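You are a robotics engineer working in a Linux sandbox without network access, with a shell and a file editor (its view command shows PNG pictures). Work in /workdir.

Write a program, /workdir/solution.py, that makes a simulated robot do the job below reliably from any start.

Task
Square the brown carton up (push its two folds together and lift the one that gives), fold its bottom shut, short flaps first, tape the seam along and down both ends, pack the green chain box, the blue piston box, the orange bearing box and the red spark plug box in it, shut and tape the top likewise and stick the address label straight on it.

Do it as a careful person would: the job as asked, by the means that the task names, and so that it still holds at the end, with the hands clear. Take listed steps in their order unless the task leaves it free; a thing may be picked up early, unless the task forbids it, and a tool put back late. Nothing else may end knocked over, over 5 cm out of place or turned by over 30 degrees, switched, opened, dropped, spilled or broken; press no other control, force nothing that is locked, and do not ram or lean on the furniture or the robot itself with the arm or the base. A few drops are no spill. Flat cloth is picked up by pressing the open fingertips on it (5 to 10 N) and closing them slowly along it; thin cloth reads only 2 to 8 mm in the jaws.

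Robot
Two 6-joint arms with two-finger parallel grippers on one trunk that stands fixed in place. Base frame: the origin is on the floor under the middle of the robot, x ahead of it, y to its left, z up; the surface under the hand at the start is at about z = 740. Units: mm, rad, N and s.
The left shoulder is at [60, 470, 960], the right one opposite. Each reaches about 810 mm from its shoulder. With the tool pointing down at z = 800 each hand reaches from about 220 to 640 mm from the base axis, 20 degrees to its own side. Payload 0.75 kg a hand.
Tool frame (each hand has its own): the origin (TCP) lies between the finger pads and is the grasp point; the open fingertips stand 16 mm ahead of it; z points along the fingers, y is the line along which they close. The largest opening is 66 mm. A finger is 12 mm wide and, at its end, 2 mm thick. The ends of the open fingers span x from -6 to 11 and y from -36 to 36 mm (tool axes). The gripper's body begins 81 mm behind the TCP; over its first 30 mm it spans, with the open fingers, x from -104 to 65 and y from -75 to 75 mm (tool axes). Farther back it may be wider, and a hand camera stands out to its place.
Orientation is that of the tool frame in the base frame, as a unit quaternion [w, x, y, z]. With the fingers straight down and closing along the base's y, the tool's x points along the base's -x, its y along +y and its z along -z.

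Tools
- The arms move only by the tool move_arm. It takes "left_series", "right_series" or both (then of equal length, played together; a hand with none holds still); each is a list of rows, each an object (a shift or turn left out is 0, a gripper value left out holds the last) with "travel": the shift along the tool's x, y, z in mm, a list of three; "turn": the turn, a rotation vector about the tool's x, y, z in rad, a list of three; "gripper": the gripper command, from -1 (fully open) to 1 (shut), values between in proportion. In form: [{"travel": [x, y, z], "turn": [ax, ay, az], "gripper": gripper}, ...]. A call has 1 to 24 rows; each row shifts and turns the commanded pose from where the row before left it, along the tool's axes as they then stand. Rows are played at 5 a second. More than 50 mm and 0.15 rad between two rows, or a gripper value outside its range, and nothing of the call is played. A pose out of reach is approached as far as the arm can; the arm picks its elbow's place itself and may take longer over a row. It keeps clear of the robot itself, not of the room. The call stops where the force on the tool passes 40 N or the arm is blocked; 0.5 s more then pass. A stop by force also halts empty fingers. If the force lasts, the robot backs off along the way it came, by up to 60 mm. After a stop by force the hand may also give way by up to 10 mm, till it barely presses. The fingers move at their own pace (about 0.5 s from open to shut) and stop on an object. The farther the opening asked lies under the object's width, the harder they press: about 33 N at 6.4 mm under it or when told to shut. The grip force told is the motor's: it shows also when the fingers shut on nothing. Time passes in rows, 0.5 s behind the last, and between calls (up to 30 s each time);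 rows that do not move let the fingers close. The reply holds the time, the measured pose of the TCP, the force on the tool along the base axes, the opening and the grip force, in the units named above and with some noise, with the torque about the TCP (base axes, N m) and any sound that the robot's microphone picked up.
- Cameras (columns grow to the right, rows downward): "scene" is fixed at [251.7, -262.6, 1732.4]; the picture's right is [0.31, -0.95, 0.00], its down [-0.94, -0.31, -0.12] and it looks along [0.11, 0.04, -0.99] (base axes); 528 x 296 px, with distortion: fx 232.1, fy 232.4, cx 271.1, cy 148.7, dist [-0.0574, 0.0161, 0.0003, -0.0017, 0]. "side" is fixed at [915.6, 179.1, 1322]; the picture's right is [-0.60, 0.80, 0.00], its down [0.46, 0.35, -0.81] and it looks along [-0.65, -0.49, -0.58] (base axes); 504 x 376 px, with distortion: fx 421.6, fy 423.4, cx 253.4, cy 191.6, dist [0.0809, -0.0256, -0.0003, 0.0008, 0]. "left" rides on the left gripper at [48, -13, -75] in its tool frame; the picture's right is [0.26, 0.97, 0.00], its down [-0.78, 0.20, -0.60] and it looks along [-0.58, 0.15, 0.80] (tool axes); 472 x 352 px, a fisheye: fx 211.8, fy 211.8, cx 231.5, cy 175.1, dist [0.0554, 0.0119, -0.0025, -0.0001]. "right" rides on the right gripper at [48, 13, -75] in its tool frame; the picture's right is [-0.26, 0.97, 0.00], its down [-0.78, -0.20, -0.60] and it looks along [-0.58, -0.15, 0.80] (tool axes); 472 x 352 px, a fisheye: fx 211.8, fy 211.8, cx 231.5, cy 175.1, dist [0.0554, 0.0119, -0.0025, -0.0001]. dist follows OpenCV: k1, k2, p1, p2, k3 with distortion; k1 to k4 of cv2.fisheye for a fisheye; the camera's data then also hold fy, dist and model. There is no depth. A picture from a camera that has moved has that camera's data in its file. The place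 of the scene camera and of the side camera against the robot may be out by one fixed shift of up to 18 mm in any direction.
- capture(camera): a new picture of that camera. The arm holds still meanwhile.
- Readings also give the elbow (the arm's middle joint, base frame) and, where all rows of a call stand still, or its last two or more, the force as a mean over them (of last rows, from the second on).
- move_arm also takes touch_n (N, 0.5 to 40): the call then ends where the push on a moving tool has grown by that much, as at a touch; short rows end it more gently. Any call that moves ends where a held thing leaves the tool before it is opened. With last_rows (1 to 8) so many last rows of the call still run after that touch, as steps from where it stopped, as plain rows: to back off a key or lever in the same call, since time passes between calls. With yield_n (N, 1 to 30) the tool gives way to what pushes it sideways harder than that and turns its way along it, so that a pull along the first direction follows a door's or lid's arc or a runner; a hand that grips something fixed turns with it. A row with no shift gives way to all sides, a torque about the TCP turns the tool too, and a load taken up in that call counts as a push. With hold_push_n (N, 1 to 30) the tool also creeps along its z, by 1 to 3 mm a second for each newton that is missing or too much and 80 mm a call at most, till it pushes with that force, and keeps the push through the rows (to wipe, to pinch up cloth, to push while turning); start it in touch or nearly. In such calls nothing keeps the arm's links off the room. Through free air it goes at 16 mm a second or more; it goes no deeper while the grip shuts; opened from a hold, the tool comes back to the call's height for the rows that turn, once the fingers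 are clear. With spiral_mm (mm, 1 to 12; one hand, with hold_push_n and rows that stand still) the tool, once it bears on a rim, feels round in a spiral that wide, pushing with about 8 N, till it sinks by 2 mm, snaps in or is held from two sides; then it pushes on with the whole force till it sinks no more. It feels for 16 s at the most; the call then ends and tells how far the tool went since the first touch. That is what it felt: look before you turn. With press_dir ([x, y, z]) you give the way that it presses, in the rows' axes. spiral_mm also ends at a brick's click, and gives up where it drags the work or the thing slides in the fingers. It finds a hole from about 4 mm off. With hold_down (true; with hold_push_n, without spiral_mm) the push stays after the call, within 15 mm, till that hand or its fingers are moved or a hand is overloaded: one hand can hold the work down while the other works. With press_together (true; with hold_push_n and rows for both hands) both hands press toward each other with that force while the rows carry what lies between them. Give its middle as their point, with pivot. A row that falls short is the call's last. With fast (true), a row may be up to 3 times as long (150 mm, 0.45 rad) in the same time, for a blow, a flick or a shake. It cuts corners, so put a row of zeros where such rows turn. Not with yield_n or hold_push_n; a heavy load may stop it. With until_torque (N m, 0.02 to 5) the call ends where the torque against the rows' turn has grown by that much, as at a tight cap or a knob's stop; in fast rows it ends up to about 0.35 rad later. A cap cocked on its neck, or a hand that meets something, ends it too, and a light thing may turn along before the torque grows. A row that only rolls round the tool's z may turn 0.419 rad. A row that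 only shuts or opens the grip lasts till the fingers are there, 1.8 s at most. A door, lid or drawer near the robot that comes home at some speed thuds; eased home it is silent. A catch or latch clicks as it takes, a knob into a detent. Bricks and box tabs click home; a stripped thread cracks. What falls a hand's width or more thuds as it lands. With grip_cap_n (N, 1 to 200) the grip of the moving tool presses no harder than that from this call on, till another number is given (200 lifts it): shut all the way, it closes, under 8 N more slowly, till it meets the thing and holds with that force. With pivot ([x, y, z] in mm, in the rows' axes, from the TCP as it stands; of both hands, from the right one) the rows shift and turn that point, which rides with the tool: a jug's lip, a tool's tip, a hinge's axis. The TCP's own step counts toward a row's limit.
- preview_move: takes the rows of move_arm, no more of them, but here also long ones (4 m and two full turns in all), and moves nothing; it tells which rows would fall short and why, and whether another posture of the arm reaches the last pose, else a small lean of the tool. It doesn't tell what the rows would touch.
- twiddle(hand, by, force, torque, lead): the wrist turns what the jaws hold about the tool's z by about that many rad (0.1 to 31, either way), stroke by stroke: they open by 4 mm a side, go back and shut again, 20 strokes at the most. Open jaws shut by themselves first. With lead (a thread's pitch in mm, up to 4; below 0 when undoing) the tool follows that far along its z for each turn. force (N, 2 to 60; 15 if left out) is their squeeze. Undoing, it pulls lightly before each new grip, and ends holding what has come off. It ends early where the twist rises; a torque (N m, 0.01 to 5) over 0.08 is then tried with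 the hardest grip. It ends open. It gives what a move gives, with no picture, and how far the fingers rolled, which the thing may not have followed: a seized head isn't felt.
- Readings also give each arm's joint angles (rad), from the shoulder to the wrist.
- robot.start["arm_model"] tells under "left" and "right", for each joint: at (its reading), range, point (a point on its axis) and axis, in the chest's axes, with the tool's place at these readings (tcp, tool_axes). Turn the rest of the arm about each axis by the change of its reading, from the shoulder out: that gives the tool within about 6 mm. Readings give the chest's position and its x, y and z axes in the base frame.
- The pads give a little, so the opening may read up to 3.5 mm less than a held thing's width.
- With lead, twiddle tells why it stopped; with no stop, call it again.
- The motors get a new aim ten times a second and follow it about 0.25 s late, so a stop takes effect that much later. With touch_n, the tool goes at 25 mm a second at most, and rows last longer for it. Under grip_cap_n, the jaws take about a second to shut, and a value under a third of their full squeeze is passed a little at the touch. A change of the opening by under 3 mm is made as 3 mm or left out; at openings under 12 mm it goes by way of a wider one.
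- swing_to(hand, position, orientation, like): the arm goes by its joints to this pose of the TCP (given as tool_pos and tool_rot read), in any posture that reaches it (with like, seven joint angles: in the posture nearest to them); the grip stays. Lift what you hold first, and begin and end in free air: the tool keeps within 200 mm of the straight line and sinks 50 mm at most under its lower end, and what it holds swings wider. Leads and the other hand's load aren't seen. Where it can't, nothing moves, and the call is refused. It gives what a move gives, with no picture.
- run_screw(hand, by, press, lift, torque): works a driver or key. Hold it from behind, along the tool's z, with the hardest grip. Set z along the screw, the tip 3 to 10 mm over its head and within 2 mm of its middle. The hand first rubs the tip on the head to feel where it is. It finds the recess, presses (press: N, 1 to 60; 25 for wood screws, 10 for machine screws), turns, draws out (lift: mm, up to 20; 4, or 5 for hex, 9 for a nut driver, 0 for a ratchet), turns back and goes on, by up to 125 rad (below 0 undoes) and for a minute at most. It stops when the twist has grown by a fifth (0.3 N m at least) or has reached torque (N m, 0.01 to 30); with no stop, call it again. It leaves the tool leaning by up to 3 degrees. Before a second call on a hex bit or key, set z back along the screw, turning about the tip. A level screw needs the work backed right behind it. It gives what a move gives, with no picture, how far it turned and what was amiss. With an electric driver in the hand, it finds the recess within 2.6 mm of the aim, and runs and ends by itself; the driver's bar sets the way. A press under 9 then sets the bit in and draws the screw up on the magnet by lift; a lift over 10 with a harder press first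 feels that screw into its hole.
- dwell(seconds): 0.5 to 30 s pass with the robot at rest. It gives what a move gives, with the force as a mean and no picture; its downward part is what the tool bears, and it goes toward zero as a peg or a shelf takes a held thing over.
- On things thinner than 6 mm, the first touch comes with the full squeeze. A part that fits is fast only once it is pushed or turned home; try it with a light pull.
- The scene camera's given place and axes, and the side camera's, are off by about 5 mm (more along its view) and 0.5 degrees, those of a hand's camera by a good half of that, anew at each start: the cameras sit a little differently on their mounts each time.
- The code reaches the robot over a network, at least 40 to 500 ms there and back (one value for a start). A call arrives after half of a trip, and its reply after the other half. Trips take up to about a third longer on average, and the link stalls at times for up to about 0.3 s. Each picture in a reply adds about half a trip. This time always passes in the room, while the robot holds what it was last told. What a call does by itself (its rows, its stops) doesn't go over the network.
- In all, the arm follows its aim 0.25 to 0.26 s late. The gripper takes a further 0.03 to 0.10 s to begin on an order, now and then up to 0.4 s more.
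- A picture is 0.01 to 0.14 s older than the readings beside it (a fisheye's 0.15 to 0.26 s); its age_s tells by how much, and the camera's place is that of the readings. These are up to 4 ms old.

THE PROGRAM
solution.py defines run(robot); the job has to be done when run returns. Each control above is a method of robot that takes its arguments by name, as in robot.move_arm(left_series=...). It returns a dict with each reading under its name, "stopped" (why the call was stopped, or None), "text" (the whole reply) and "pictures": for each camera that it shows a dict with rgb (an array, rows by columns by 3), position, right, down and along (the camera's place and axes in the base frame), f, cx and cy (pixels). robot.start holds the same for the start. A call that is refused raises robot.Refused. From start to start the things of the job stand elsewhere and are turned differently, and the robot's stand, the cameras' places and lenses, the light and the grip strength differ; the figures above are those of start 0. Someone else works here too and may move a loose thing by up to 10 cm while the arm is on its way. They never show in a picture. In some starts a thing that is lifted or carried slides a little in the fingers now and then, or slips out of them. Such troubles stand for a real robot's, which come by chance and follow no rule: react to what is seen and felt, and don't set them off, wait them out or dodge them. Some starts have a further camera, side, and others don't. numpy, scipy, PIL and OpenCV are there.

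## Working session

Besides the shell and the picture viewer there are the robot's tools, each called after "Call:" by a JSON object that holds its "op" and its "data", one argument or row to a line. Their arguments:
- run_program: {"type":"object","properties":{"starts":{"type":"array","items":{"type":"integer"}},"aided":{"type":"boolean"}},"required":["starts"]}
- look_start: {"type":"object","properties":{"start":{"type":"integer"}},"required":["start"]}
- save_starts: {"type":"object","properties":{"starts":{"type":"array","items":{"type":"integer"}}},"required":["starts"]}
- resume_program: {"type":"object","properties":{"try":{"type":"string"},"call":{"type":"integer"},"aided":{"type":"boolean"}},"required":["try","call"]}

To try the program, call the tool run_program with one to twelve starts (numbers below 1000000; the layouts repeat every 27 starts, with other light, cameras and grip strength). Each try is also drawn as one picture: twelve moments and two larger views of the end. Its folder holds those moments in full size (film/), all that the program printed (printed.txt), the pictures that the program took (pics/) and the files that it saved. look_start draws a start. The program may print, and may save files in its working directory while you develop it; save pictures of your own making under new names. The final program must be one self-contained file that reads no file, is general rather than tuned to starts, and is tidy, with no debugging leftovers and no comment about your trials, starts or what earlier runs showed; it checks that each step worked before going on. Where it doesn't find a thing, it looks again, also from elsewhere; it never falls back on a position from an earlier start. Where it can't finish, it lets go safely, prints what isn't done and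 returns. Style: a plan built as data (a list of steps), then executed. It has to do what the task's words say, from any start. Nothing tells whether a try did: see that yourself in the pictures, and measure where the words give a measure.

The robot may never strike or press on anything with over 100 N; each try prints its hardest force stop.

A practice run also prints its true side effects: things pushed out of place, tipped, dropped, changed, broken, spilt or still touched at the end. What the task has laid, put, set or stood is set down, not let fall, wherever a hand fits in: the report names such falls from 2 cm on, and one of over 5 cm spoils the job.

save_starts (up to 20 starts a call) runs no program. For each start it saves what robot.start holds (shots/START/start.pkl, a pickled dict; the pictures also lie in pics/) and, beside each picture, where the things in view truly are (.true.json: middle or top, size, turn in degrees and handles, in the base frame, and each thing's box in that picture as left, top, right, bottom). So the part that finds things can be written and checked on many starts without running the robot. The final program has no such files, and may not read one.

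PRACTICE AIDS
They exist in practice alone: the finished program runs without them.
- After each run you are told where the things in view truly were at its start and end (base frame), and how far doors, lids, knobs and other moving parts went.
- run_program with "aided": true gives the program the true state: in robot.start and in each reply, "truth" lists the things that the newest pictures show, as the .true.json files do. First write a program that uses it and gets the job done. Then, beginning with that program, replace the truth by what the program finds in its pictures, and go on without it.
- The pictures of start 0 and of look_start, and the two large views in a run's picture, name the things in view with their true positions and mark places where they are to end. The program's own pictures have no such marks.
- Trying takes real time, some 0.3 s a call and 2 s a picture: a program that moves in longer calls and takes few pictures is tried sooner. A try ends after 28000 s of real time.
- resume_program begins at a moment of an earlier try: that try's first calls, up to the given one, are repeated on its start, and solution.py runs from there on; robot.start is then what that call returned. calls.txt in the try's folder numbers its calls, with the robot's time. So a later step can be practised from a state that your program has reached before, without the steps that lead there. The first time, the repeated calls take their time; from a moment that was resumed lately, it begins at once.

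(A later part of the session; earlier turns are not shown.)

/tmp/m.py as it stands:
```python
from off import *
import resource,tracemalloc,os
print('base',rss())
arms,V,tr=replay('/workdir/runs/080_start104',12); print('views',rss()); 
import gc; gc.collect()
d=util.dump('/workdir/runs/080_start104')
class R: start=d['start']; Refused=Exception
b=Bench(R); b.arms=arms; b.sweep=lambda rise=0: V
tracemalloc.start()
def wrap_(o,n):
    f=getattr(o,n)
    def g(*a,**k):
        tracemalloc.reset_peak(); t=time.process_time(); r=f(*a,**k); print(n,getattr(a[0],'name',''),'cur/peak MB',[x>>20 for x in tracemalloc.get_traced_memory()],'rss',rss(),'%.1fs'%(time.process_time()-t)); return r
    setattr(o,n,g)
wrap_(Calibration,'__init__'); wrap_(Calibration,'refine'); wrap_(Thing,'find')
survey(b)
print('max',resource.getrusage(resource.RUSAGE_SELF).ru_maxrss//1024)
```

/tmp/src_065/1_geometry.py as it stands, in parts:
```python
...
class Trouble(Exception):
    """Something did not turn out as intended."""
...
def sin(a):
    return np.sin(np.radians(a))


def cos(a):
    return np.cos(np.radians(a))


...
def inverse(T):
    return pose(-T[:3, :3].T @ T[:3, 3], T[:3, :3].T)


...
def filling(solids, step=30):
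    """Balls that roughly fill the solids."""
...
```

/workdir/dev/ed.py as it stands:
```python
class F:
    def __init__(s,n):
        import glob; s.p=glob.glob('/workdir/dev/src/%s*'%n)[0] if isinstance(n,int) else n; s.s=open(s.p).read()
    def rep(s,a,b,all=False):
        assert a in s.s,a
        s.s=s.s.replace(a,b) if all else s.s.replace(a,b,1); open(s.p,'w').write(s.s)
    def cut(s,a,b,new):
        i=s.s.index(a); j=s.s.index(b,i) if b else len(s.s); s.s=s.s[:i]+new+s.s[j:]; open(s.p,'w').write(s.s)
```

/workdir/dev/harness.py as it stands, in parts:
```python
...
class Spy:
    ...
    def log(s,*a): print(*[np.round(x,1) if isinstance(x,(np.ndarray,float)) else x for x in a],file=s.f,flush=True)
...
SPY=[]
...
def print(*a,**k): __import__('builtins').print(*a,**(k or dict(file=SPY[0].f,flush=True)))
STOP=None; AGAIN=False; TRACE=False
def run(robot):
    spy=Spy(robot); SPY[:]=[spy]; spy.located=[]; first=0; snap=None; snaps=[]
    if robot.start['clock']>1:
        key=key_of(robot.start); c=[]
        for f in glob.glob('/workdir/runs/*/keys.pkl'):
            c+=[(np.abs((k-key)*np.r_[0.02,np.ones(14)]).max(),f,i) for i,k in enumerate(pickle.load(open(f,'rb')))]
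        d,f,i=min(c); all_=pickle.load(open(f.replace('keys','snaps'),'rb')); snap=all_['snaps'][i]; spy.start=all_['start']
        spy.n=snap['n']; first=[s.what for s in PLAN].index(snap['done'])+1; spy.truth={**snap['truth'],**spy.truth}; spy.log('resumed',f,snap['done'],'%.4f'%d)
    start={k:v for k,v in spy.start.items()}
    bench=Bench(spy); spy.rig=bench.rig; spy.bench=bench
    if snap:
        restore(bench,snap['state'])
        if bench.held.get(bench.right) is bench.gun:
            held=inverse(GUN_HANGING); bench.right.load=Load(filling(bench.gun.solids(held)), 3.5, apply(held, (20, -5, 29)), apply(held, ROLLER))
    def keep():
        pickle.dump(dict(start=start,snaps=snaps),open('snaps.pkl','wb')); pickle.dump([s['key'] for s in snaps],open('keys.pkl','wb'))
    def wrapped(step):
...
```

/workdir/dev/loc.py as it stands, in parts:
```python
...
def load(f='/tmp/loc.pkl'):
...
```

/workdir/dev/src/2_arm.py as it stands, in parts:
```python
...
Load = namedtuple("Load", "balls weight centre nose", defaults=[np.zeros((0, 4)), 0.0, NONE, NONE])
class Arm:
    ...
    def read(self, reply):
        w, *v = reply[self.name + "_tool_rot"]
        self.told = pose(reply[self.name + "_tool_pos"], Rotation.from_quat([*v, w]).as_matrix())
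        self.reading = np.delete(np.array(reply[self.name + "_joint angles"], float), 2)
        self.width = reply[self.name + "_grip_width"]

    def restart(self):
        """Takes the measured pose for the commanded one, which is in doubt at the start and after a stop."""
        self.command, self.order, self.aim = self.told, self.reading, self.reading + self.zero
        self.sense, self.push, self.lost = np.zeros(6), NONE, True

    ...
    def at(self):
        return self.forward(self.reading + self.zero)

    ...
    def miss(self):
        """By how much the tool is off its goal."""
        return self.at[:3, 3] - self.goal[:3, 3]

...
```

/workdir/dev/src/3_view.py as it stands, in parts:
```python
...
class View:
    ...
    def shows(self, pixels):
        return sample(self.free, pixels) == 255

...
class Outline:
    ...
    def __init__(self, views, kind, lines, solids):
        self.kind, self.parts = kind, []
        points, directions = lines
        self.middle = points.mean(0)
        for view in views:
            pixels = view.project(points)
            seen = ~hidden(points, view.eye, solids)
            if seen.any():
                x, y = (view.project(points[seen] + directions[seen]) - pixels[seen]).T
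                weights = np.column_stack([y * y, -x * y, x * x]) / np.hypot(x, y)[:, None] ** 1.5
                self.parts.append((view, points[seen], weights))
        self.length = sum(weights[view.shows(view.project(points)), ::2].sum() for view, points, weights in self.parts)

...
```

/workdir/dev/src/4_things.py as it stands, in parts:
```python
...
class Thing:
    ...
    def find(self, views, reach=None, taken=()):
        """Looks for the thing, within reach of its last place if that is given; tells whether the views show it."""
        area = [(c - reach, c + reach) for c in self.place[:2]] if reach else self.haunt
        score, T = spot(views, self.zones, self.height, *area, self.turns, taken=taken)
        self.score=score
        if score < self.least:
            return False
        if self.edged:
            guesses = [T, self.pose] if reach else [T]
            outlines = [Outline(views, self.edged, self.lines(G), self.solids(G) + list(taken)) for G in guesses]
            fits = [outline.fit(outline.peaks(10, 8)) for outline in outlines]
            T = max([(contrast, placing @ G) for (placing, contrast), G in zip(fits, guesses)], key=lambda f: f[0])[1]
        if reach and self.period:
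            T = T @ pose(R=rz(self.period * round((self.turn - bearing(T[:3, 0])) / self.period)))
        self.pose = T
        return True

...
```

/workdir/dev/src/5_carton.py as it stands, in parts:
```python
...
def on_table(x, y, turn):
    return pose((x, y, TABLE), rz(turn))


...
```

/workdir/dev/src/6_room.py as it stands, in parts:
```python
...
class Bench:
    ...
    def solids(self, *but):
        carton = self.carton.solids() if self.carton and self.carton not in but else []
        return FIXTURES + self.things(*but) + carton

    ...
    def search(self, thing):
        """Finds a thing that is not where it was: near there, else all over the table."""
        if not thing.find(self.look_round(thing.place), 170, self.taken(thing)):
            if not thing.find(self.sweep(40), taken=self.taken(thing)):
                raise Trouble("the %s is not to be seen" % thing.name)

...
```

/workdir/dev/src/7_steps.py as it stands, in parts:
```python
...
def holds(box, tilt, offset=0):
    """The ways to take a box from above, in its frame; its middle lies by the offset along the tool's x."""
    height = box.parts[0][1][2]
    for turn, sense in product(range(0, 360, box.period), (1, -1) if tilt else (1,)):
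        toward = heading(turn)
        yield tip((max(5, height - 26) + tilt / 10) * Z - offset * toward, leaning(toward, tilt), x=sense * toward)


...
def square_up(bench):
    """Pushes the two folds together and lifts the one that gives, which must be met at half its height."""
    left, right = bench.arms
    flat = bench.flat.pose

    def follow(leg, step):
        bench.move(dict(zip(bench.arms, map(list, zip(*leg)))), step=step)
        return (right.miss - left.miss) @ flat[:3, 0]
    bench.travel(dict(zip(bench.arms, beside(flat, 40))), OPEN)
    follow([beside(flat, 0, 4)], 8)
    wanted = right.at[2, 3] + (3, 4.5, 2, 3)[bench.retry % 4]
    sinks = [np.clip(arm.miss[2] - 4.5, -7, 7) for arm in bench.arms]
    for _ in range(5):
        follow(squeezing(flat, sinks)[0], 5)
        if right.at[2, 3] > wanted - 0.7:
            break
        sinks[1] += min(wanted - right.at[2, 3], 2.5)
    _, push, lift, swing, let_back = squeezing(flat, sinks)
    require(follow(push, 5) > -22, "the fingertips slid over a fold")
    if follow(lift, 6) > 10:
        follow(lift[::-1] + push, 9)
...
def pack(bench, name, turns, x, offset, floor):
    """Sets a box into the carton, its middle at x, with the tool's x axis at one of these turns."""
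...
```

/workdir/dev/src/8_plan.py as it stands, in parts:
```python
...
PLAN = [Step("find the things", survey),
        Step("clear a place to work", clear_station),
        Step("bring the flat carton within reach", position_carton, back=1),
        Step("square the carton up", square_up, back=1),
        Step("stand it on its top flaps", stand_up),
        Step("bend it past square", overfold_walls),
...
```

```bash
cd /workdir; sed -n '640,913p' dev/src/7_steps.py
```

```text
             "the seam": ([(x, 6) for x in range(-92, 93, 4)], views),
             "the near end": ([(104, z) for z in range(-28, -5, 3)], views[1:])}
    tape_cover(views, carton)
    for name, (course, seeing) in parts.items():
        grid = np.array([[carton.point(x, y, z) for y in range(-16, 17, 2)] for x, z in course])
        cover = np.max([sample(view.looks("orange"), view.project(grid)).mean(1) for view in seeing], 0)
        require(np.sum(cover < 0.3) < 2, "tape is missing on " + name)


# ---------------------------------------------------------------- steps: turning over, packing and labelling

def turn_over(bench):
    """Clamps the carton between a fingertip and two, lifts it and rolls it upright about the clamp."""
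    left, right = bench.arms
    if bench.carton.rim == ON_BOTTOM:
        return
    bench.locate(bench.carton)
    bench.coming = Carton(bench.station, rim=ON_BOTTOM)
    start = shift(bench.carton.pose, 106 * Z)
    high, end = shift(bench.station, 185 * Z) @ pose(R=rz(20)), shift(bench.station, 68 * Z)

    def roller(frame, roll, lead, gap=0):
        Q, slope = ry(-roll - lead), 30 * cos(roll)
        return frame @ tip((0, 74 + gap, 0), Q @ (-Y * cos(slope) - Z * sin(slope)), y=Q @ X)

    def room(lead):
        stages = [(start, 0), *[(high, roll) for roll in range(0, 181, 30)], (end, 180)]
        return ease(right, [roller(frame, roll, lead) for frame, roll in stages], FIXTURES, 60)
    lead = best((10, 18, 26), room, what="turn the carton over")

    def hands(frame, roll, force=0, gap=0):
        across, toward = frame[:3, 1], heading(90)
        pivot = tip(apply(frame, (0, -74 - gap, 0)), leaning(toward, 55), x=toward)
        return Aim(pivot, force * across), Aim(roller(frame, roll, lead, gap), -force * across)

    def go(*stages, **manner):
        bench.move(dict(zip(bench.arms, map(list, zip(*[hands(*stage) for stage in stages])))), **manner)

    def clamped():
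        span = apply(right.at, 16 * Z) - apply(left.at, 16 * Z)
        return abs(norm(span) - 148) < 14
    first = hands(shift(start, 15 * Z), 0, gap=45)
    left.opening = 0
    bench.travel({left: first[0]}, 0)
    bench.travel({right: first[1]}, 60)
    go((start, 0, 0, 20), (start, 0), (start, 0, 10), step=10, settle=2)
    go((shift(start, 60 * Z), 0, 10), (high, 0, 10), step=10)
    require(clamped(), "the hands did not get the carton between them")
    go(*[(high, roll, 10) for roll in range(15, 181, 15)], step=10)
    require(clamped(), "the carton slipped out from between the hands")
    go((shift(end, 50 * Z), 180, 10), (end, 180, 10), step=10)
    go((end, 180, 0), (shift(end, 10 * Z), 180, 0, 40), step=12, settle=0)
    bench.locate(bench.coming)


def push_carton(bench, offset):
    """Pushes the open carton, from inside, to stand at an offset from the station."""
    arm = bench.right
    for _ in range(3):
        carton, target = bench.carton, shift(bench.station, offset)
        if norm(carton.pose[:3, 3] - target[:3, 3]) < 14 and apart(carton.pose, target)[1] < 0.12:
            return
        side = np.sign((target[:3, 3] - carton.pose[:3, 3]) @ carton.across)

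        def course(sense):
            def hand(T, y, z):
                return T @ tip((0, side * y, z), leaning(-side * Y, 6), x=sense * Y)
            return [hand(carton.pose, 53, 175), hand(carton.pose, 53, 78), hand(carton.pose, 66, 78),
                    hand(target, 66, 78), hand(target, 57, 78), hand(target, 57, 175)]
        way = best([course(side), course(-side)], lambda way: ease(arm, way, bench.solids(carton), OPEN))
        bench.travel({arm: way[0]}, OPEN)
        bench.move({arm: way[1:3]}, step=14, settle=0)
        bench.move({arm: way[3:5]}, step=9)
        bench.move({arm: way[5]}, step=20, settle=0)
        bench.locate(replace(carton, pose=target))
    raise Trouble("the carton did not go where it was pushed")


def lies_inside(carton, view, box):
    """Whether a view from above shows the box in the carton."""
    pixels, hue = view.project(apply(carton.pose, level_grid((-96, 97), (-66, 67), 60, 3))), box.name.split()[0]
    strong = sample(cv2.GaussianBlur(view.looks(hue), (0, 0), 1.5), pixels) > (0.35 if hue == "red" else 0.75)
    print('   inside %s %.0f'%(box.name,9*np.sum(strong & view.shows(pixels))))
    return 9 * np.sum(strong & view.shows(pixels)) > 0.08 * np.prod(BOXES[box.name][:2])


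def pack(bench, name, turns, x, offset, floor):
    """Sets a box into the carton, its middle at x, with the tool's x axis at one of these turns."""
    arm, box = bench.right, bench.boxes[name]

    def taking(T):
        options = list(holds(box, 0, offset))
        rates = [room_to_take(bench, arm, box, T @ hold) for hold in options]
        near = [abs(wrap(bearing((T @ hold)[:3, 0]) - bearing(arm.shoulder - T[:3, 3]))) for hold in options]
        return max(zip(rates, options, near), key=lambda option: min(option[0], 12) - option[2] / 100)[:2]

    def hold():
        room, grasp = taking(box.pose)
        require(room > 0, "the %s has come to lie out of reach" % name)
        return grasp

    def handy(T):
        return min(taking(T)[0], room_above(box, T, bench.carton.solids()) - 6)

    def setting():
        """The tool's poses over the carton, and with the box in its place."""
        carton, height = bench.carton, box.grasp[2, 3]
        options = [carton.pose @ pose((x, 0, floor + height + 3) - offset * heading(turn), axes(-Z, x=heading(turn)))
                   for turn in turns]
        options = [T for T in options if arm.solve(T) is not None]
        require(options, "the carton stands out of reach")
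        T = min(options, key=lambda T: np.abs(arm.solve(T) - arm.aim).sum())
        return shift(T, (182 - floor) * Z), T
    if bench.retry and lies_inside(bench.carton, bench.observe(bench.carton.point(0, 0, 0), [arm], 170)[0], box):
        bench.loose.remove(box)
        return
    if handy(box.pose) < 8:
        relay(bench, box, bench.station[:3, 3] + 60 * Y, lambda T: handy(T) > 14)
    pick(bench, arm, box, hold)
    bench.travel({arm: setting()[0]})
    bench.check_carton(arm)
    above, T = setting()
    bench.travel({arm: above})
    bench.move({arm: T})
    require(arm.width > 14, "the %s slipped out of the hand" % name)
    require(arm.miss[2] < 10, "the %s did not go down into its place" % name)
    release(bench, arm, arm.width + 11)
    bench.move({arm: shift(above, -15 * Z)}, step=16, settle=0)
    require(lies_inside(bench.carton, bench.rig.look(arm), box), "the %s is not to be seen in the carton" % name)
    bench.loose.remove(box)


def laying(carton, grasp, x, z):
    """The left tool's pose with the label lying along the carton's top, its held end at x and raised by z."""
    return pose(carton.point(x, 0, z), carton.pose[:3, :3] @ rz(180) @ ry(-10) @ grasp[:3, :3])


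def on_feeder(view, label):
    """Whether a view shows the label still lying on its feeder."""
    pixels = view.project(apply(label.pose, level_grid((-25, 55), (-30, 31), label.height, 4)))
    print('   feeder %.2f'%sample(view.looks("white"), pixels).mean())
    return sample(view.looks("white"), pixels).mean() > 0.35


def take_label(bench):
    """Pinches the label's overhanging end with the left hand, and draws it off its feeder."""
    arm, label = bench.left, bench.label
    if arm in bench.held:
        return
    bench.locate(bench.carton)

    def room(grasp):
        T = label.pose @ grasp
        return min(ease(arm, [back(T, 90), T], bench.solids(label), 24),
                   ease(arm, [laying(bench.carton, grasp, 54, z) for z in (80, 12)], bench.solids(bench.carton), 0))
    require(any(bench.confirm(label, bench.observe(apply(label.pose, (-20, 0, 75)), [arm], 130)) for _ in range(4)),
            "the label does not stay in its place")
    grasps = [pose((-57, 0, 77), rz(swing) @ axes(X * cos(30) - Z * sin(30), y=sense * Z))
              for swing in (0, -15, 15, -30) for sense in (1, -1)]
    label.grasp = best(grasps, room, what="take the label")
    T, inward = label.pose @ label.grasp, label.pose[:3, 0]
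    bench.travel({arm: back(T, 90)}, OPEN)
    require(replace(label).find([bench.rig.look(arm)], 25), "the label is no longer where it was")
    bench.move({arm: shift(T, 3 * Z - 50 * inward)}, {arm: 24}, step=15)
    bench.move({arm: T}, step=10)
    bench.grip({arm: 0})
    bench.held[arm] = label
    bench.move({arm: [shift(T, rise * Z - out * inward) for rise, out in ((15, 30), (75, 90), (150, 90))]}, step=8)
    if on_feeder(bench.rig.look(arm), label):
        release(bench, arm, OPEN)
        raise Trouble("the hand did not get the label")


def stick_label(bench):
    """Lays the label on the carton with the left hand, where the right one presses it on."""
    left, right = bench.arms
    grasp = bench.label.grasp

    def dab(x, z, force=0):
        along = bench.carton.along
        return Aim(tip(bench.carton.point(x, 0, z), leaning(-along, 15), x=along), -force * Z)
    bench.travel({left: laying(bench.carton, grasp, 54, 86)})
    bench.check_carton(left)
    carton = bench.carton
    bench.travel({left: laying(carton, grasp, 54, 86)})
    bench.move({left: laying(carton, grasp, 54, 12)}, step=8)
    bench.travel({right: dab(-35, 56)}, 45)
    bench.move({right: [dab(-35, 6), dab(-35, 6, 8)]}, step=10, settle=3)
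    release(bench, left, 12)
    bench.move({left: laying(carton, grasp, 94, 18)}, step=6, settle=0)
    bench.slide({left: 40 * carton.along + 80 * Z}, step=20, settle=0)
    bench.rest(left)
    for x in (-50, -15, 10, 30, 48):
        bench.move({right: [shift(right.goal, 14 * Z), dab(x, 20), dab(x, 6, 8)]}, step=10, settle=2)
    bench.slide({right: 60 * Z}, step=20, settle=0)


def inspect_label(bench):
    views, label = bench.locate(bench.carton), stuck_label(ON_BOTTOM + 6)
    label.pose = bench.carton.pose
    require(label.find(views, 50), "the label is not to be seen on the carton")
    x, y, _ = apply(inverse(bench.carton.pose), label.place)
    turn = wrap(label.turn - bearing(bench.carton.along), 180)
    print("The label lies %.0f mm along and %.0f mm across from the middle, turned by %.0f degrees." % (x, y, turn))
    require(abs(x) < 44 and abs(y) < 34 and abs(turn) < 8, "the label does not lie straight on the top")


def clear_hands(bench):
    bench.rest(*bench.arms)


# ---------------------------------------------------------------- steps: recovering

def withdraw(bench):
    """After a mishap: notes what has left the hands, lets go of card and backs off."""
    for arm, thing in list(bench.held.items()):
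        if thing is not bench.label and (arm.emptied or arm.width < 10):
            thing.pose = on_table(*apply(arm.at, arm.load.balls[:, :3].mean(0))[:2], thing.turn)
            bench.fallen = thing if thing.name in BOXES else None
            release(bench, arm, 30)
    free = [arm for arm in bench.arms if arm not in bench.held]
    bench.rig.play({arm: [(arm.reading + arm.zero, NONE)] for arm in bench.arms}, settle=0)
    bench.grip({arm: min(OPEN, arm.width + 20) for arm in free}, grip_cap_n=200)
    for arm in bench.arms:
        T = arm.goal
        home = unit((arm.shoulder - T[:3, 3]) * [1, 1, 0])
        ways = [shift(T, rise * Z + out * home) for rise, out in ((90, 0), (90, 30), (60, 40), (30, 50))]
        way = next((way for way in ways if ease(arm, [between(T, way, 0.1), way], FIXTURES[1:]) > 2), None)
        if way is not None and T[2, 3] < TABLE + 300 + 150 * (arm in bench.held):
            bench.move({arm: way}, step=15, settle=0)
    bench.rest(*free)


def empty_hands(bench):
    """Puts down the gun or a box. The label stays in the hand, as it would stick."""
    for thing in list(bench.held.values()):
        if thing is bench.gun:
            return_gun(bench)
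        elif thing is not bench.label:
            relay(bench, thing, thing.place, lambda T: True)


def lay_flat(bench):
    """Brushes over a thin box that has fallen, so that it tips onto its face if it has landed on its edge."""
    box, bench.fallen = bench.fallen, None
    if box is None or BOXES[box.name][2] > width_of(box) / 2:
        return
    length, width, height = BOXES[box.name]
    edgewise, solids = replace(small_box(box.name, length, height, width), pose=box.pose), bench.solids(box)
    if not edgewise.find(bench.look_round(box.place), 170, bench.taken(box)):
        return

    def brushing(hold, toward):
        return [shift(edgewise.pose @ hold, far * toward + rise * Z)
                for far, rise in ((-32, 70), (-32, 17), (22, 17), (22, 70))]

    def room(arm, hold, toward):
        landing = filling(box.solids(shift(edgewise.pose, 34 * toward)), 14)
        return min(ease(arm, brushing(hold, toward), solids, 0), gaps(landing, solids[1:]).min() + 8)
    options = [(arm, hold, sense * edgewise.pose[:3, 1]) for tilt in (0, 20, 32, 42) for arm in bench.arms
               for hold in holds(edgewise, tilt) for sense in (1, -1)]
    arm, hold, toward = best(options, lambda option: room(*option), what="tip the %s over" % box.name)
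    bench.travel({arm: brushing(hold, toward)[0]}, 0)
    bench.move({arm: brushing(hold, toward)[1:]}, step=14, settle=0)
    bench.search(box)


def refind_carton(bench):
    carton = bench.carton
    if carton:
        sprung = [carton.folded(long=48)] if min(carton.long) > 80 else []
        bench.locate(carton, *sprung, *filter(None, [bench.coming]))
```

```bash
cd /workdir; cat > /tmp/e.py <<'EOF'
import sys; sys.path.insert(0,'/workdir/dev')
from ed import F
f=F(7)
f.rep("wanted = right.at[2, 3] + (3, 4.5, 2, 3)[bench.retry % 4]","wanted = right.at[2, 3] + (6, 8, 4, 7)[bench.retry % 4]")
f.rep("    sinks = [np.clip(arm.miss[2] - 4.5, -7, 7) for arm in bench.arms]\n    for _ in range(5):","    sinks = [np.clip(arm.miss[2] - lag, -7, 9) for arm, lag in ((left, 4.5), (right, 2.5))]\n    for _ in range(6):")
f.rep("which must be met at half its height.","which must be met in its upper half.")
f=F(3)
f.rep("            if seen.any():\n","            if (seen & view.shows(pixels)).any():\n")
f=F(4)
f.rep("""            T = max([(contrast, placing @ G) for (placing, contrast), G in zip(fits, guesses)], key=lambda f: f[0])[1]
""","""            T = max([(contrast, placing @ G) for (placing, contrast), G in zip(fits, guesses)], key=lambda f: f[0])[1]
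        for view in views:
            view.known.clear()
""")
EOF
python /tmp/e.py; dev/build; cat dev/off.py | head -60; sed -n '1,137p' dev/src/5_carton.py | grep -n "Outline\|length" ; timeout 500 dev/py /tmp/m.py
```

```text
2444 solution.py
"""offline helpers: rebuild views from a dump"""
import glob,sys,time,util
exec(''.join(open(f).read() for f in sorted(glob.glob('/workdir/dev/src/*.py'))))
np.set_printoptions(suppress=True,precision=1,linewidth=200)
def replay(run,sel=None):
    d=util.dump(run); A={h:Arm(h,d['start']) for h in ('left','right')}; V=[]; tr=util.truth(int(run.split('start')[1])%27)
    for p in d['pics']:
        if p['cam'] in A and (sel is None or len(V)<sel):
            tr.update(p['truth'])
            for h in A: A[h].reading=p['q'][h]
            V.append(View(p['pic'],A[p['cam']],A['left' if p['cam']=='right' else 'right']))
            V[-1].rgb=p['pic']['rgb']
    return list(A.values()),V,tr
def composite(V,z,step=1.5,x=(150,850),y=(-700,450)):
    g=level_grid(x,y,z,step); S=0;W=1e-6
    for v in V:
        px=v.project(g); w=v.shows(px)*(300/norm(g-v.pose[:3,3]))**6; S=S+sample(v.rgb.astype(np.float32),px)*w[...,None]; W=W+w
    return (S/W[...,None]).astype(np.uint8)[::-1,::-1].copy()
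import re
def bench_of(run,step=None):
    """Bench as it was at the end (or after a step) of a run, and its views"""
    import pickle
    H=open('/workdir/dev/harness.py').read(); exec(H[H.index('def _enc'):H.index('def key_of')],globals())
    run=run if run.startswith('/') else '/workdir/runs/'+run
    d=util.dump(run)
    class R: start=d['start']; Refused=Exception
    b=Bench(R); st=d['state']
    if step: st=[s for s in pickle.load(open(run+'/snaps.pkl','rb'))['snaps'] if step in s['done']][0]['state']
    restore(b,st); b.d=d
    def view(n):
        p=[p for p in d['pics'] if p['n']==n][0]; keep=[(a.reading,a.opening) for a in b.arms]
        for a in b.arms: a.reading=p['q'][a.name]; a.opening=p['w'][a.name]
        a=getattr(b,p['cam']); v=View(p['pic'],a,b.rig.other(a)); v.rgb=p['pic']['rgb']; v.truth=p['truth']
        for a,k in zip(b.arms,keep): a.reading,a.opening=k
        return v
    b.view=view
    return b
def draw(v,solids,col=(0,255,0),img=None,lines=None):
    img=v.rgb.copy() if img is None else img
    P=(lines or edges(solids,4))[0]; P=P[~hidden(P,v.eye,solids)]
    for x,y in v.project(P):
        if 0<=x<img.shape[1] and 0<=y<img.shape[0]: img[int(y+.5)%img.shape[0],int(x+.5)%img.shape[1]]=col
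    return img
85:    return Outline(views, "shade", carton.lines(step), carton.solids())
97:        return Outline(views, "shade", lines, turned(angle).solids()).support([pose()], 2.2)[0]
117:    return Fit(support, support / (outline.length + 20), replace(carton, pose=placing @ carton.pose))
base 101
views 145
__init__  cur/peak MB [2, 42] rss 180 2.7s
refine  cur/peak MB [2, 4] rss 181 2.6s
find tape gun cur/peak MB [2, 68] rss 196 1.2s
find address label cur/peak MB [2, 85] rss 183 1.3s
find flat carton cur/peak MB [2, 122] rss 183 5.2s
find green chain box cur/peak MB [2, 93] rss 199 1.8s
find blue piston box cur/peak MB [2, 76] rss 204 1.3s
find orange bearing box cur/peak MB [2, 87] rss 183 1.5s
find red spark plug box cur/peak MB [2, 81] rss 200 2.0s
refine  cur/peak MB [2, 4] rss 200 3.8s
find leaflet cur/peak MB [2, 33] rss 206 0.4s
find tape gun cur/peak MB [2, 68] rss 198 1.3s
find address label cur/peak MB [2, 85] rss 198 1.4s
find flat carton cur/peak MB [2, 122] rss 198 4.9s
find green chain box cur/peak MB [2, 93] rss 198 1.5s
find blue piston box cur/peak MB [2, 81] rss 198 1.2s
find orange bearing box cur/peak MB [2, 87] rss 198 0.8s
find red spark plug box cur/peak MB [2, 81] rss 198 0.8s
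max 296
```

```bash
cd /workdir; dev/build "STOP='pack the blue'" AGAIN=True
```

```text
2446 solution.py
```

Call:
{"op": "resume_program", "data": {
  "try": "076_start82",
  "call": 233,
  "aided": true
}}

```text
start 82: the program ran to its end; ended at 736 s after 94 calls; force stops 0; side effects: none; picture: runs/082_start82/film.png
truly, at the start (base frame, mm): brown carton middle [442.0, -186.0, 742.0], turned -87.0 degrees; green chain box middle [339.0, -14.0, 751.0], turned -162.0 degrees; brown carton inside top [397.0, -188.0, 813.0], turned -87.0 degrees; blue piston box middle [274.0, 125.0, 761.0], turned 50.0 degrees; orange bearing box middle [533.0, -33.0, 750.0], turned 68.0 degrees; red spark plug box middle [384.0, 149.0, 752.0], turned 16.0 degrees; address label middle [504.0, 108.0, 815.0], turned -80.0 degrees; label feeder middle [529.0, 113.0, 777.0], turned -80.0 degrees; brown carton back bottom flap middle [362.0, -330.0, 751.0], turned to 0.0 degrees (shut 90.0, open 0.0); brown carton front bottom flap middle [355.0, -190.0, 742.0], turned to 0.0 degrees (shut 90.0, open 0.0); brown carton left bottom flap middle [358.0, -160.0, 748.0], turned to 0.0 degrees (shut 90.0, open 0.0); brown carton back wall middle [449.0, -325.0, 751.0], turned to 178.0 degrees (shut 90.0, open 0.0); brown carton left wall middle [440.0, -155.0, 748.0], turned to 2.0 degrees (shut 90.0, open 0.0); brown carton left top flap middle [523.0, -151.0, 748.0], turned to 0.0 degrees (shut 90.0, open 0.0); brown carton back top flap middle [535.0, -321.0, 751.0], turned to 0.0 degrees (shut 90.0, open 0.0); brown carton front top flap middle [528.0, -181.0, 742.0], turned to 0.0 degrees (shut 90.0, open 0.0)
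truly, at the end (base frame, mm): brown carton middle [317.0, -330.0, 792.0], turned 149.0 degrees; green chain box middle [275.0, 31.0, 751.0], turned -35.0 degrees; brown carton inside top [355.0, -268.0, 748.0], turned 149.0 degrees; blue piston box middle [369.0, -278.0, 776.0], turned -122.0 degrees; orange bearing box middle [324.0, -251.0, 758.0], turned -121.0 degrees; red spark plug box middle [384.0, 149.0, 752.0], turned 16.0 degrees; address label middle [504.0, 108.0, 815.0], turned -80.0 degrees; brown carton left top flap middle [441.0, -321.0, 875.0], turned to -1.1 degrees (shut 90.0, open 0.0); brown carton front top flap middle [306.0, -348.0, 871.0], turned to -37.5 degrees (shut 90.0, open 0.0); brown carton back top flap middle [400.0, -186.0, 871.0], turned to -38.7 degrees (shut 90.0, open 0.0); brown carton right top flap middle [266.0, -215.0, 875.0], turned to 0.4 degrees (shut 90.0, open 0.0); brown carton back wall middle [389.0, -205.0, 792.0], turned to 91.7 degrees (shut 90.0, open 0.0); brown carton left wall middle [440.0, -320.0, 792.0], turned to 88.3 degrees (shut 90.0, open 0.0); brown carton right wall middle [266.0, -214.0, 792.0], turned to 88.3 degrees (shut 90.0, open 0.0); brown carton left bottom flap middle [409.0, -303.0, 746.0], turned to 89.8 degrees (shut 90.0, open 0.0); brown carton front bottom flap middle [336.0, -299.0, 742.0], turned to 90.1 degrees (shut 90.0, open 0.0)
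truly, parts that move: brown carton back bottom flap turns from 90 (shut) to 0 (open) degrees: 0 at the start, -86.6 to 90.3 on the way, 90.1 at the end; brown carton front bottom flap turns from 90 (shut) to 0 (open) degrees: 0 at the start, -73.9 to 90.4 on the way, 90.1 at the end; brown carton left bottom flap turns from 90 (shut) to 0 (open) degrees: 0 at the start, -0.5 to 153.4 on the way, 89.8 at the end; brown carton back wall turns from 90 (shut) to 0 (open) degrees: 178 at the start, 45 to 178 on the way, 91.7 at the end; brown carton left wall turns from 90 (shut) to 0 (open) degrees: 2 at the start, 2 to 135 on the way, 88.3 at the end; brown carton left top flap turns from 90 (shut) to 0 (open) degrees: 0 at the start, -1.4 to 0 on the way, -1.1 at the end; brown carton back top flap turns from 90 (shut) to 0 (open) degrees: 0 at the start, -78.4 to 5.6 on the way, -38.7 at the end; brown carton front top flap turns from 90 (shut) to 0 (open) degrees: 0 at the start, -76.5 to 3.2 on the way, -37.5 at the end
```

```bash
cd /workdir; grep -v '^#' runs/082_start82/log.txt | cut -c1-220 | sed 's/B[BTW]:[-0-9]* //g;s/[FLR][BTW]:[-0-9]* //g'
```

```text
resumed /workdir/runs/076_start82/keys.pkl push the carton aside 0.0000
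== pack the orange bearing box (0 min)
   find orange bearing box True 1.15 [540. -11.] 61 err [-2.5 14. ] -0.2
   find orange bearing box True 1.18 [539. -11.] 64 err [-4.  13.5] 2.5
   find orange bearing box True 1.28 [413. -42.] -20 err [-3.8  9.2] 0.7
!! TROUBLE Trouble('a move ended early (stopped in row 4 (right hand): the held thing left the tool; the commanded pose is now the measured one)') ['pack:bench.travel({arm: setting()[0]})', 'travel:self.rig.play(paths, g
   T#253 pic3 | carton [318, -330, 792] y149.0 t90 | inside [355, -268, 748] y149.0 tNone | orange [432, 0, 750] y-30.0 t0
Could not pack the orange bearing box: a move ended early (stopped in row 4 (right hand): the held thing left the tool; the commanded pose is now the measured one).
   anchor right [1.597, 0.025] -> [3.392, 0.011]
   locate [ 356. -259.] y150 shear 92 flaps [-41   2 -38   0] k0.238 1.1s err [2. 8.] 0.8 sh1 fl[-2  1 -1  1]
   find orange bearing box True 1.12 [425.   2.] -30 err [-7.1  2.3] -0.1
   find orange bearing box True 0.86 [428.  11.] -28 err [-4.1 10.8] 1.9
== pack the orange bearing box (2 min)
   inside orange bearing box 99
   find orange bearing box True 1.20 [427.  10.] -29 err [-4.6  9.8] 0.6
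   find green chain box True 0.75 [270.  37.] 146 err [-4.5  6.3] 0.7
   find orange bearing box True 1.30 [390. -39.] -56 err [-3.5  9.5] 1.5
   glance 0.140 (np.float64(2.003914789014165), np.float64(0.010471975511922504))
   inside orange bearing box 360
   T#300 pic16 | carton [317, -330, 792] y149.0 t90 | inside [355, -269, 748] y149.0 tNone | orange [323, -250, 757] y-121.0 t0
   -> resume at 301
== pack the blue piston box (3 min)
   find green chain box True 1.39 [268.  35.] 146 err [-6.5  4.3] 1.3
   find red spark plug box True 1.44 [375. 157.] 17 err [-9.  8.] 1.2
   find blue piston box True 1.36 [266. 132.] 50 err [-7.5  7. ] 0.3
   find green chain box True 1.23 [270.  38.] 146 err [-4.5  6.8] 1.2
   find blue piston box True 1.58 [392. -39.] 123 err [-4.1 10. ] 1.0
   glance 0.179 (np.float64(2.0615528128088303), np.float64(0.0))
   inside blue piston box 846
   T#326 pic21 | carton [317, -330, 792] y149.0 t90 | inside [355, -268, 748] y149.0 tNone | blue [369, -278, 776] y-122.0 t19
   -> resume at 327
```

```bash
cd /workdir; cat > /tmp/pk.py <<'EOF'
import re,glob,sys,numpy as np
for f in sorted(sum([glob.glob('runs/%s*/log.txt'%p) for p in sys.argv[1:]],[])):
    o=[]
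    for blk in open(f).read().split('== '):
        if not blk.startswith('pack the') or 'TROUBLE' in blk: continue
        m=re.search(r'inside \[(-?\d+), (-?\d+), (\d+)\] y(-?[\d.]+) \S+ \| (\w+) \[(-?\d+), (-?\d+), (\d+)\] y(-?[\d.]+) t(\w+)',blk)
        if not m: continue
        c=np.array([int(m[1]),int(m[2])]); y=np.radians(float(m[4])); 
        if np.cos(y)>0: y+=np.pi
        d=np.array([int(m[6]),int(m[7])])-c
        o.append('%s %4.0f %3.0f z%s t%-2s'%(m[5][0],d@[np.cos(y),np.sin(y)],d@[-np.sin(y),np.cos(y)],m[8],m[10]))
    if o: print(f[5:-8].ljust(13),' | '.join(o))
EOF
python /tmp/pk.py 06 07 08; sed -n '/== pack the orange/,$p' runs/082_start82/log.txt | grep '^#' | sed -n '14,36p' | cut -c1-130;  sed -n '/== pack the blue/,$p' runs/082_start82/log.txt | grep '^#' | tail -7 | cut -c1-130
```

```text
071_start58   o   76 -191 z763 t90
071_start64   o   48  -5 z757 t0  | b  -11  -1 z767 t4  | g    2   1 z798 t4 
071_start66   o   39  -0 z757 t0  | b  -13   1 z767 t5 
071_start72   o   44  -6 z757 t0  | b  -15  -2 z767 t5  | g    2   0 z798 t5  | r    1   0 z821 t5 
073_start59   o   44  -5 z757 t0  | b  -17  -1 z767 t5  | g   -3  -1 z798 t5  | r   -3  -3 z821 t5 
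073_start62   o   47  -6 z757 t0  | b  -22  -4 z767 t6  | g   -3  -4 z798 t6 
073_start65   o   45  -3 z757 t0  | b  -13  -4 z767 t5 
073_start68   o   46  -4 z757 t0  | b  -14   0 z767 t5 
073_start69   o   47  -3 z757 t0  | b  -11  -3 z767 t5  | g   -0  -1 z798 t5 
073_start73   o   44  -6 z757 t0  | b  -11  -4 z767 t5  | g    0   0 z798 t5  | r   -1  -0 z821 t5 
076_start82   o   43  -6 z770 t90 | b  -14  -4 z767 t5 
076_start83   o   47  -2 z757 t0  | b   -9  -2 z767 t4  | g    3   3 z798 t4  | r    2   1 z821 t4 
076_start84   o   47 -10 z757 t0  | b  -19  -4 z767 t6 
076_start87   o   44  -4 z757 t0  | b  -15  -3 z767 t5  | g   -2  -5 z798 t5  | r   -1  -5 z821 t5 
076_start90   o   47  -4 z757 t0  | b  -14  -3 z767 t5  | g   -1  -3 z798 t5  | r    1  -3 z821 t5 
076_start94   o   41  -2 z757 t0  | b  -16  -2 z767 t5  | g   -4  -3 z798 t5  | r   -3  -2 z821 t5 
076_start97   o   47  -7 z757 t0  | b  -15  -5 z767 t5  | r    3  -1 z821 t5 
080_start100  o   43   0 z757 t0  | b   -8  -0 z767 t4  | g    1  -2 z798 t4  | r    1   0 z821 t4 
080_start106  o   46  -2 z757 t0  | b  -16  -1 z767 t5  | g   -2  -2 z798 t5  | r   -2  -1 z821 t5 
080_start87   o   46   0 z757 t0  | b   -7  -2 z767 t4  | g    1   0 z798 t4  | r    3  -2 z821 t4 
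080_start99   o   47  -5 z757 t0  | b  -13  -2 z767 t5  | g    1   4 z798 t5  | r    2  -1 z821 t5 
082_start82   o   37   0 z757 t0  | b  -17   1 z776 t19
#250 582s R [418 -30 745] e[1 0 0] w45.1 f5
#251 584s R [416 -33 798] e[-1 -3 -7] w45.1 f7
#252 586s R [412 -39 909] e[0 0 0] w0.0 f4 stopped in row 4 (right hand): the held thing left the tool; the commanded pose is now 
#255 588s R [413 -39 909] e[1 0 0] w30.0 f1
#256 589s L [ 317  333 1021] e[-1  1 -1] w65.5 f10 R [413 -38 909] e[0 0 0] w30.0 f3
#257 590s L [ 317  333 1021] e[-1  1 -2] w65.5 f8 R [414 -37 911] e[1 1 1] w50.0 f5
#258 592s L [ 315  337 1108] e[-3  5 -5] w65.5 f10
#259 595s R [ 414  -39 1002] e[ 1 -1  3] w50.0 f21
#260 598s L [ 319  333 1021] e[-1  3 -3] w65.5 f3 R [ 319 -330 1025] e[-1  0  1] w65.9 f10
#261 599s R [ 319 -333 1023] e[-1 -3 -1] w65.9 f2
#262 603s L [ 295 -142  990] e[ 2  1 -1] w65.5 f19 R [ 269 -322 1008] e[-1 -1 -4] w65.9 f6
#265 609s L [ 319  330 1021] e[-1  0 -3] w65.5 f10 R [305 -74 921] e[-1 -2 -8] w65.9 f10
#267 614s R [ 404 -155  921] e[-1 -1 -8] w65.9 f5
#269 618s L [412 -25 830] e[ 3  0 -2] w0.0 f17 R [ 319 -330 1022] e[-1  0 -2] w65.9 f8
#270 621s L [436  24 823] e[ 0  3 -9] w0.0 f6
#271 625s L [ 319  329 1021] e[-1  0 -3] w0.0 f10 R [294 -69 918] e[-1 -2 -5] w65.9 f10
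#273 630s R [ 406 -142  928] e[-2 -1 -8] w65.9 f2
#275 633s R [ 278 -297  969] e[-1 -1 -1] w65.9 f7
#277 637s L [398  31 847] e[2 3 1] w65.9 f13
#279 639s L [415  18 789] e[1 0 0] w65.9 f14
#280 641s L [429   9 747] e[ 1 -1  0] w65.9 f15
#281 643s L [429   9 748] e[ 2 -1  1] w45.1 f12
#282 645s L [425  14 797] e[ 2  1 -9] w45.1 f17
#317 716s R [381 -47 800] e[ -5  -4 -16] w53.5 f8
#318 722s R [ 373 -258  935] e[-1  1 -7] w53.5 f10
#319 724s R [ 372 -269  931] e[-1  0 -7] w53.5 f11
#321 726s R [ 372 -269  931] e[-1  0 -7] w53.5 f11
#322 730s R [ 374 -271  762] e[ 1 -2 -2] w53.5 f9
#323 731s R [ 373 -272  761] e[ 0 -3 -3] w64.5 f7
#324 734s R [ 372 -270  915] e[ 0 -1 -8] w64.5 f6
```

```bash
cd /workdir; python - <<'EOF'
import sys; sys.path.insert(0,'/workdir/dev')
from ed import F
f=F(8)
f.rep('["blue piston box", [180], -14, -6, 8]','["blue piston box", [180], -20, 0, 8]')
f.rep('[90, 270], -3, 0, 50]','[90, 270], -10, 0, 50]')
f.rep('[90, 270], -2, 0, 72]','[90, 270], -9, 0, 72]')
EOF
sed -n '/== pack the orange/,/== pack the blue/p' runs/076_start82/log.txt | cut -c1-170 | sed 's/B[BTW]:[-0-9]* //g;s/[FLR][BTW]:[-0-9]* //g' | head -48; grep -n "resume at" runs/082_start82/log.txt
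```

```text
== pack the orange bearing box (21 min)
#234 550s R [518 -59 847] e[ 1 -5  1] w65.5 f16
   find orange bearing box True 1.15 [540. -12.] 61 err [-3.  12.5] -0.2
#236 552s R [533 -29 790] e[ 1 -2  0] w65.5 f21
#237 554s R [541 -14 746] e[ 1 -2 -1] w65.5 f23
#238 556s R [541 -14 747] e[ 1 -1  0] w45.4 f20
#239 558s R [534 -19 791] e[ -3  -2 -15] w45.4 f22
#240 562s L [ 318  332 1023] e[-2  2 -1] w65.5 f10 R [411 -43 786] e[ 1 -3 -6] w45.4 f18
#241 564s R [411 -43 747] e[ 1 -3  0] w45.4 f9
#242 566s R [412 -41 747] e[ 2 -1  0] w65.9 f4
#243 567s R [389 -35 804] e[ 1 -2 -8] w65.9 f5
#244 572s R [416 -31 851] e[1 0 1] w65.9 f19
   find orange bearing box True 1.27 [412. -43.] -18 err [-4.   9.8] 0.7
#246 574s R [417 -32 792] e[ 1 -1  2] w65.9 f4
#247 576s R [416 -34 746] e[ 0 -3  1] w65.9 f9
#248 577s R [417 -33 745] e[ 1 -2  0] w45.4 f14
#249 579s R [416 -34 798] e[ 0 -3 -7] w45.4 f7
#250 581s R [412 -41 905] e[0 0 0] w0.0 f2 stopped in row 4 (right hand): the held thing left the tool; the commanded pose is now the measured one
!! TROUBLE Trouble('a move ended early (stopped in row 4 (right hand): the held thing left the tool; the commanded pose is now the measured one)') ['pack:bench.travel({ar
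   T#251 pic71 | carton [318, -330, 792] y149.0 t90 | inside [355, -268, 748] y149.0 tNone | orange [432, -38, 763] y-25.0
Could not pack the orange bearing box: a move ended early (stopped in row 4 (right hand): the held thing left the tool; the commanded pose is now the measured one).
#253 583s R [413 -39 905] e[1 1 1] w30.0 f10
#254 584s L [ 315  334 1021] e[-2  1 -1] w65.5 f10 R [414 -38 908] e[1 1 3] w30.0 f3
#255 585s L [ 315  334 1020] e[-2  1 -2] w65.5 f10 R [415 -37 908] e[2 2 3] w50.0 f1
#256 587s L [ 314  336 1108] e[-3  3 -4] w65.5 f10
#257 589s R [413 -37 999] e[0 2 3] w50.0 f21
#258 593s L [ 318  333 1022] e[-2  3 -2] w65.5 f4 R [ 321 -330 1024] e[1 0 0] w65.9 f9
#259 597s L [ 295 -141  991] e[3 3 0] w65.5 f17 R [ 272 -322 1013] e[ 2 -2  2] w65.9 f6
   locate [ 356. -259.] y150 shear 92 flaps [-40  -2 -38   0] k0.243 1.0s err [2. 9.] 0.7 sh1 fl[-1 -2 -1  1]
== pack the orange bearing box (23 min)
#262 600s R [ 283 -311  967] e[1 0 0] w65.9 f5
   inside orange bearing box 9
#264 605s L [ 318  330 1022] e[-2  1 -2] w65.5 f10 R [411 -41 854] e[-1  0  4] w65.9 f17
   find orange bearing box False 0.52  
#266 608s R [308 -74 928] e[ 1  0 -1] w65.9 f12
#268 613s R [ 405 -156  932] e[ 0 -1  3] w65.9 f4
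   find orange bearing box True 1.16 [432. -18.] -25 err [ 0.3 20.2] 0.1
#270 619s R [ 405  -29 1008] e[0 2 6] w65.9 f19
#271 621s R [422 -10 853] e[1 2 3] w65.9 f23
   find orange bearing box True 0.77 [432. -18.] -22 err [-0.2 19.7] 2.5
#273 624s R [421 -13 794] e[1 0 4] w65.9 f11
#274 625s R [422 -11 748] e[3 2 3] w65.9 f4
#275 627s R [422 -11 746] e[3 2 1] w19.3 f7
#276 629s R [419 -14 798] e[-1 -1 -7] w19.3 f6
#277 635s R [ 360 -196  940] e[1 2 0] w19.1 f11
#278 637s R [ 332 -242  932] e[2 1 1] w19.1 f11
   glance 0.145 (np.float64(2.55094122929462), np.float64(0.020943951023910033))
#280 639s R [ 331 -243  931] e[2 1 0] w19.1 f10
71:   -> resume at 301
101:   -> resume at 327
```

```bash
cd /workdir; python - <<'EOF'
import sys; sys.path.insert(0,'/workdir/dev')
from ed import F
f=F('/workdir/dev/harness.py')
f.rep("snap=all_['snaps'][i]; spy.start","snap=all_['snaps'][i]\n        if FORCE: all_=pickle.load(open('/workdir/runs/%s/snaps.pkl'%FORCE[0],'rb')); snap=[s for s in all_['snaps'] if FORCE[1] in s['done']][-1]\n        spy.start")
f.rep("STOP=None;","FORCE=None; STOP=None;")
EOF
cat > dev/patch.py <<'EOF'

FORCE=('076_start82','push the carton aside')
_first=[1]
def pack2(bench,name,*a):
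    if _first:
        _first.clear(); spy=SPY[0]
        for arm in bench.arms: arm.read(spy.robot.start); arm.restart(); arm.opening=arm.width
        box=bench.boxes[name]; arm=bench.right; box.pose=on_table(412,-43,-18); grasp=list(holds(box,0,13))[0]
        bench.held[arm], arm.load = box, Load(filling(box.solids(inverse(grasp)), 14)); arm.emptied=True
        raise Trouble('slip')
    pack(bench,name,*a)
PLAN[:]=[s._replace(action=pack2) if s.action is pack else s for s in PLAN]
EOF
dev/build "STOP='pack the red'" AGAIN=True
```

```text
2460 solution.py
```

Call:
{"op": "resume_program", "data": {
  "try": "076_start82",
  "call": 251,
  "aided": true
}}

```text
start 82: the program ran to its end; ended at 761 s after 97 calls; force stops 0; side effects: bearing box was dropped, not set down; orange bearing box was let fall 16 cm into its place; picture: runs/083_start82/film.png
truly, at the start (base frame, mm): brown carton middle [442.0, -186.0, 742.0], turned -87.0 degrees; green chain box middle [339.0, -14.0, 751.0], turned -162.0 degrees; brown carton inside top [397.0, -188.0, 813.0], turned -87.0 degrees; blue piston box middle [274.0, 125.0, 761.0], turned 50.0 degrees; orange bearing box middle [533.0, -33.0, 750.0], turned 68.0 degrees; red spark plug box middle [384.0, 149.0, 752.0], turned 16.0 degrees; address label middle [504.0, 108.0, 815.0], turned -80.0 degrees; label feeder middle [529.0, 113.0, 777.0], turned -80.0 degrees; brown carton back bottom flap middle [362.0, -330.0, 751.0], turned to 0.0 degrees (shut 90.0, open 0.0); brown carton front bottom flap middle [355.0, -190.0, 742.0], turned to 0.0 degrees (shut 90.0, open 0.0); brown carton left bottom flap middle [358.0, -160.0, 748.0], turned to 0.0 degrees (shut 90.0, open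 0.0); brown carton back wall middle [449.0, -325.0, 751.0], turned to 178.0 degrees (shut 90.0, open 0.0); brown carton left wall middle [440.0, -155.0, 748.0], turned to 2.0 degrees (shut 90.0, open 0.0); brown carton left top flap middle [523.0, -151.0, 748.0], turned to 0.0 degrees (shut 90.0, open 0.0); brown carton back top flap middle [535.0, -321.0, 751.0], turned to 0.0 degrees (shut 90.0, open 0.0); brown carton front top flap middle [528.0, -181.0, 742.0], turned to 0.0 degrees (shut 90.0, open 0.0)
truly, at the end (base frame, mm): brown carton middle [317.0, -331.0, 792.0], turned 149.0 degrees; green chain box middle [358.0, -271.0, 798.0], turned -122.0 degrees; blue piston box middle [364.0, -280.0, 767.0], turned -122.0 degrees; orange bearing box middle [322.0, -249.0, 757.0], turned -122.0 degrees; red spark plug box middle [360.0, -267.0, 821.0], turned -122.0 degrees; address label middle [504.0, 108.0, 815.0], turned -80.0 degrees; brown carton left top flap middle [440.0, -322.0, 875.0], turned to -1.1 degrees (shut 90.0, open 0.0); brown carton front top flap middle [305.0, -350.0, 871.0], turned to -37.5 degrees (shut 90.0, open 0.0); brown carton back top flap middle [400.0, -188.0, 871.0], turned to -38.5 degrees (shut 90.0, open 0.0); brown carton right top flap middle [265.0, -216.0, 875.0], turned to 0.4 degrees (shut 90.0, open 0.0); brown carton back wall middle [388.0, -207.0, 792.0], turned to 91.7 degrees (shut 90.0, open 0.0); brown carton left wall middle [439.0, -322.0, 792.0], turned to 88.3 degrees (shut 90.0, open 0.0); brown carton right wall middle [265.0, -216.0, 792.0], turned to 88.3 degrees (shut 90.0, open 0.0); brown carton front bottom flap middle [335.0, -301.0, 742.0], turned to 90.0 degrees (shut 90.0, open 0.0); brown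 carton back bottom flap middle [369.0, -237.0, 742.0], turned to 90.0 degrees (shut 90.0, open 0.0); brown carton left bottom flap middle [408.0, -304.0, 745.0], turned to 89.7 degrees (shut 90.0, open 0.0)
truly, parts that move: brown carton back bottom flap turns from 90 (shut) to 0 (open) degrees: 0 at the start, 0 to 90.1 on the way, 90 at the end; brown carton front bottom flap turns from 90 (shut) to 0 (open) degrees: 0 at the start, 0 to 90.2 on the way, 90 at the end; brown carton left bottom flap turns from 90 (shut) to 0 (open) degrees: 0 at the start, 0 to 89.8 on the way, 89.7 at the end; brown carton back wall turns from 90 (shut) to 0 (open) degrees: 178 at the start, 91.7 to 178 on the way, 91.7 at the end; brown carton left wall turns from 90 (shut) to 0 (open) degrees: 2 at the start, 2 to 88.3 on the way, 88.3 at the end; brown carton left top flap turns from 90 (shut) to 0 (open) degrees: 0 at the start, -1.2 to 0 on the way, -1.1 at the end; brown carton back top flap turns from 90 (shut) to 0 (open) degrees: 0 at the start, -38.6 to 0 on the way, -38.5 at the end; brown carton front top flap turns from 90 (shut) to 0 (open) degrees: 0 at the start, -40.3 to 0 on the way, -37.5 at the end
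```

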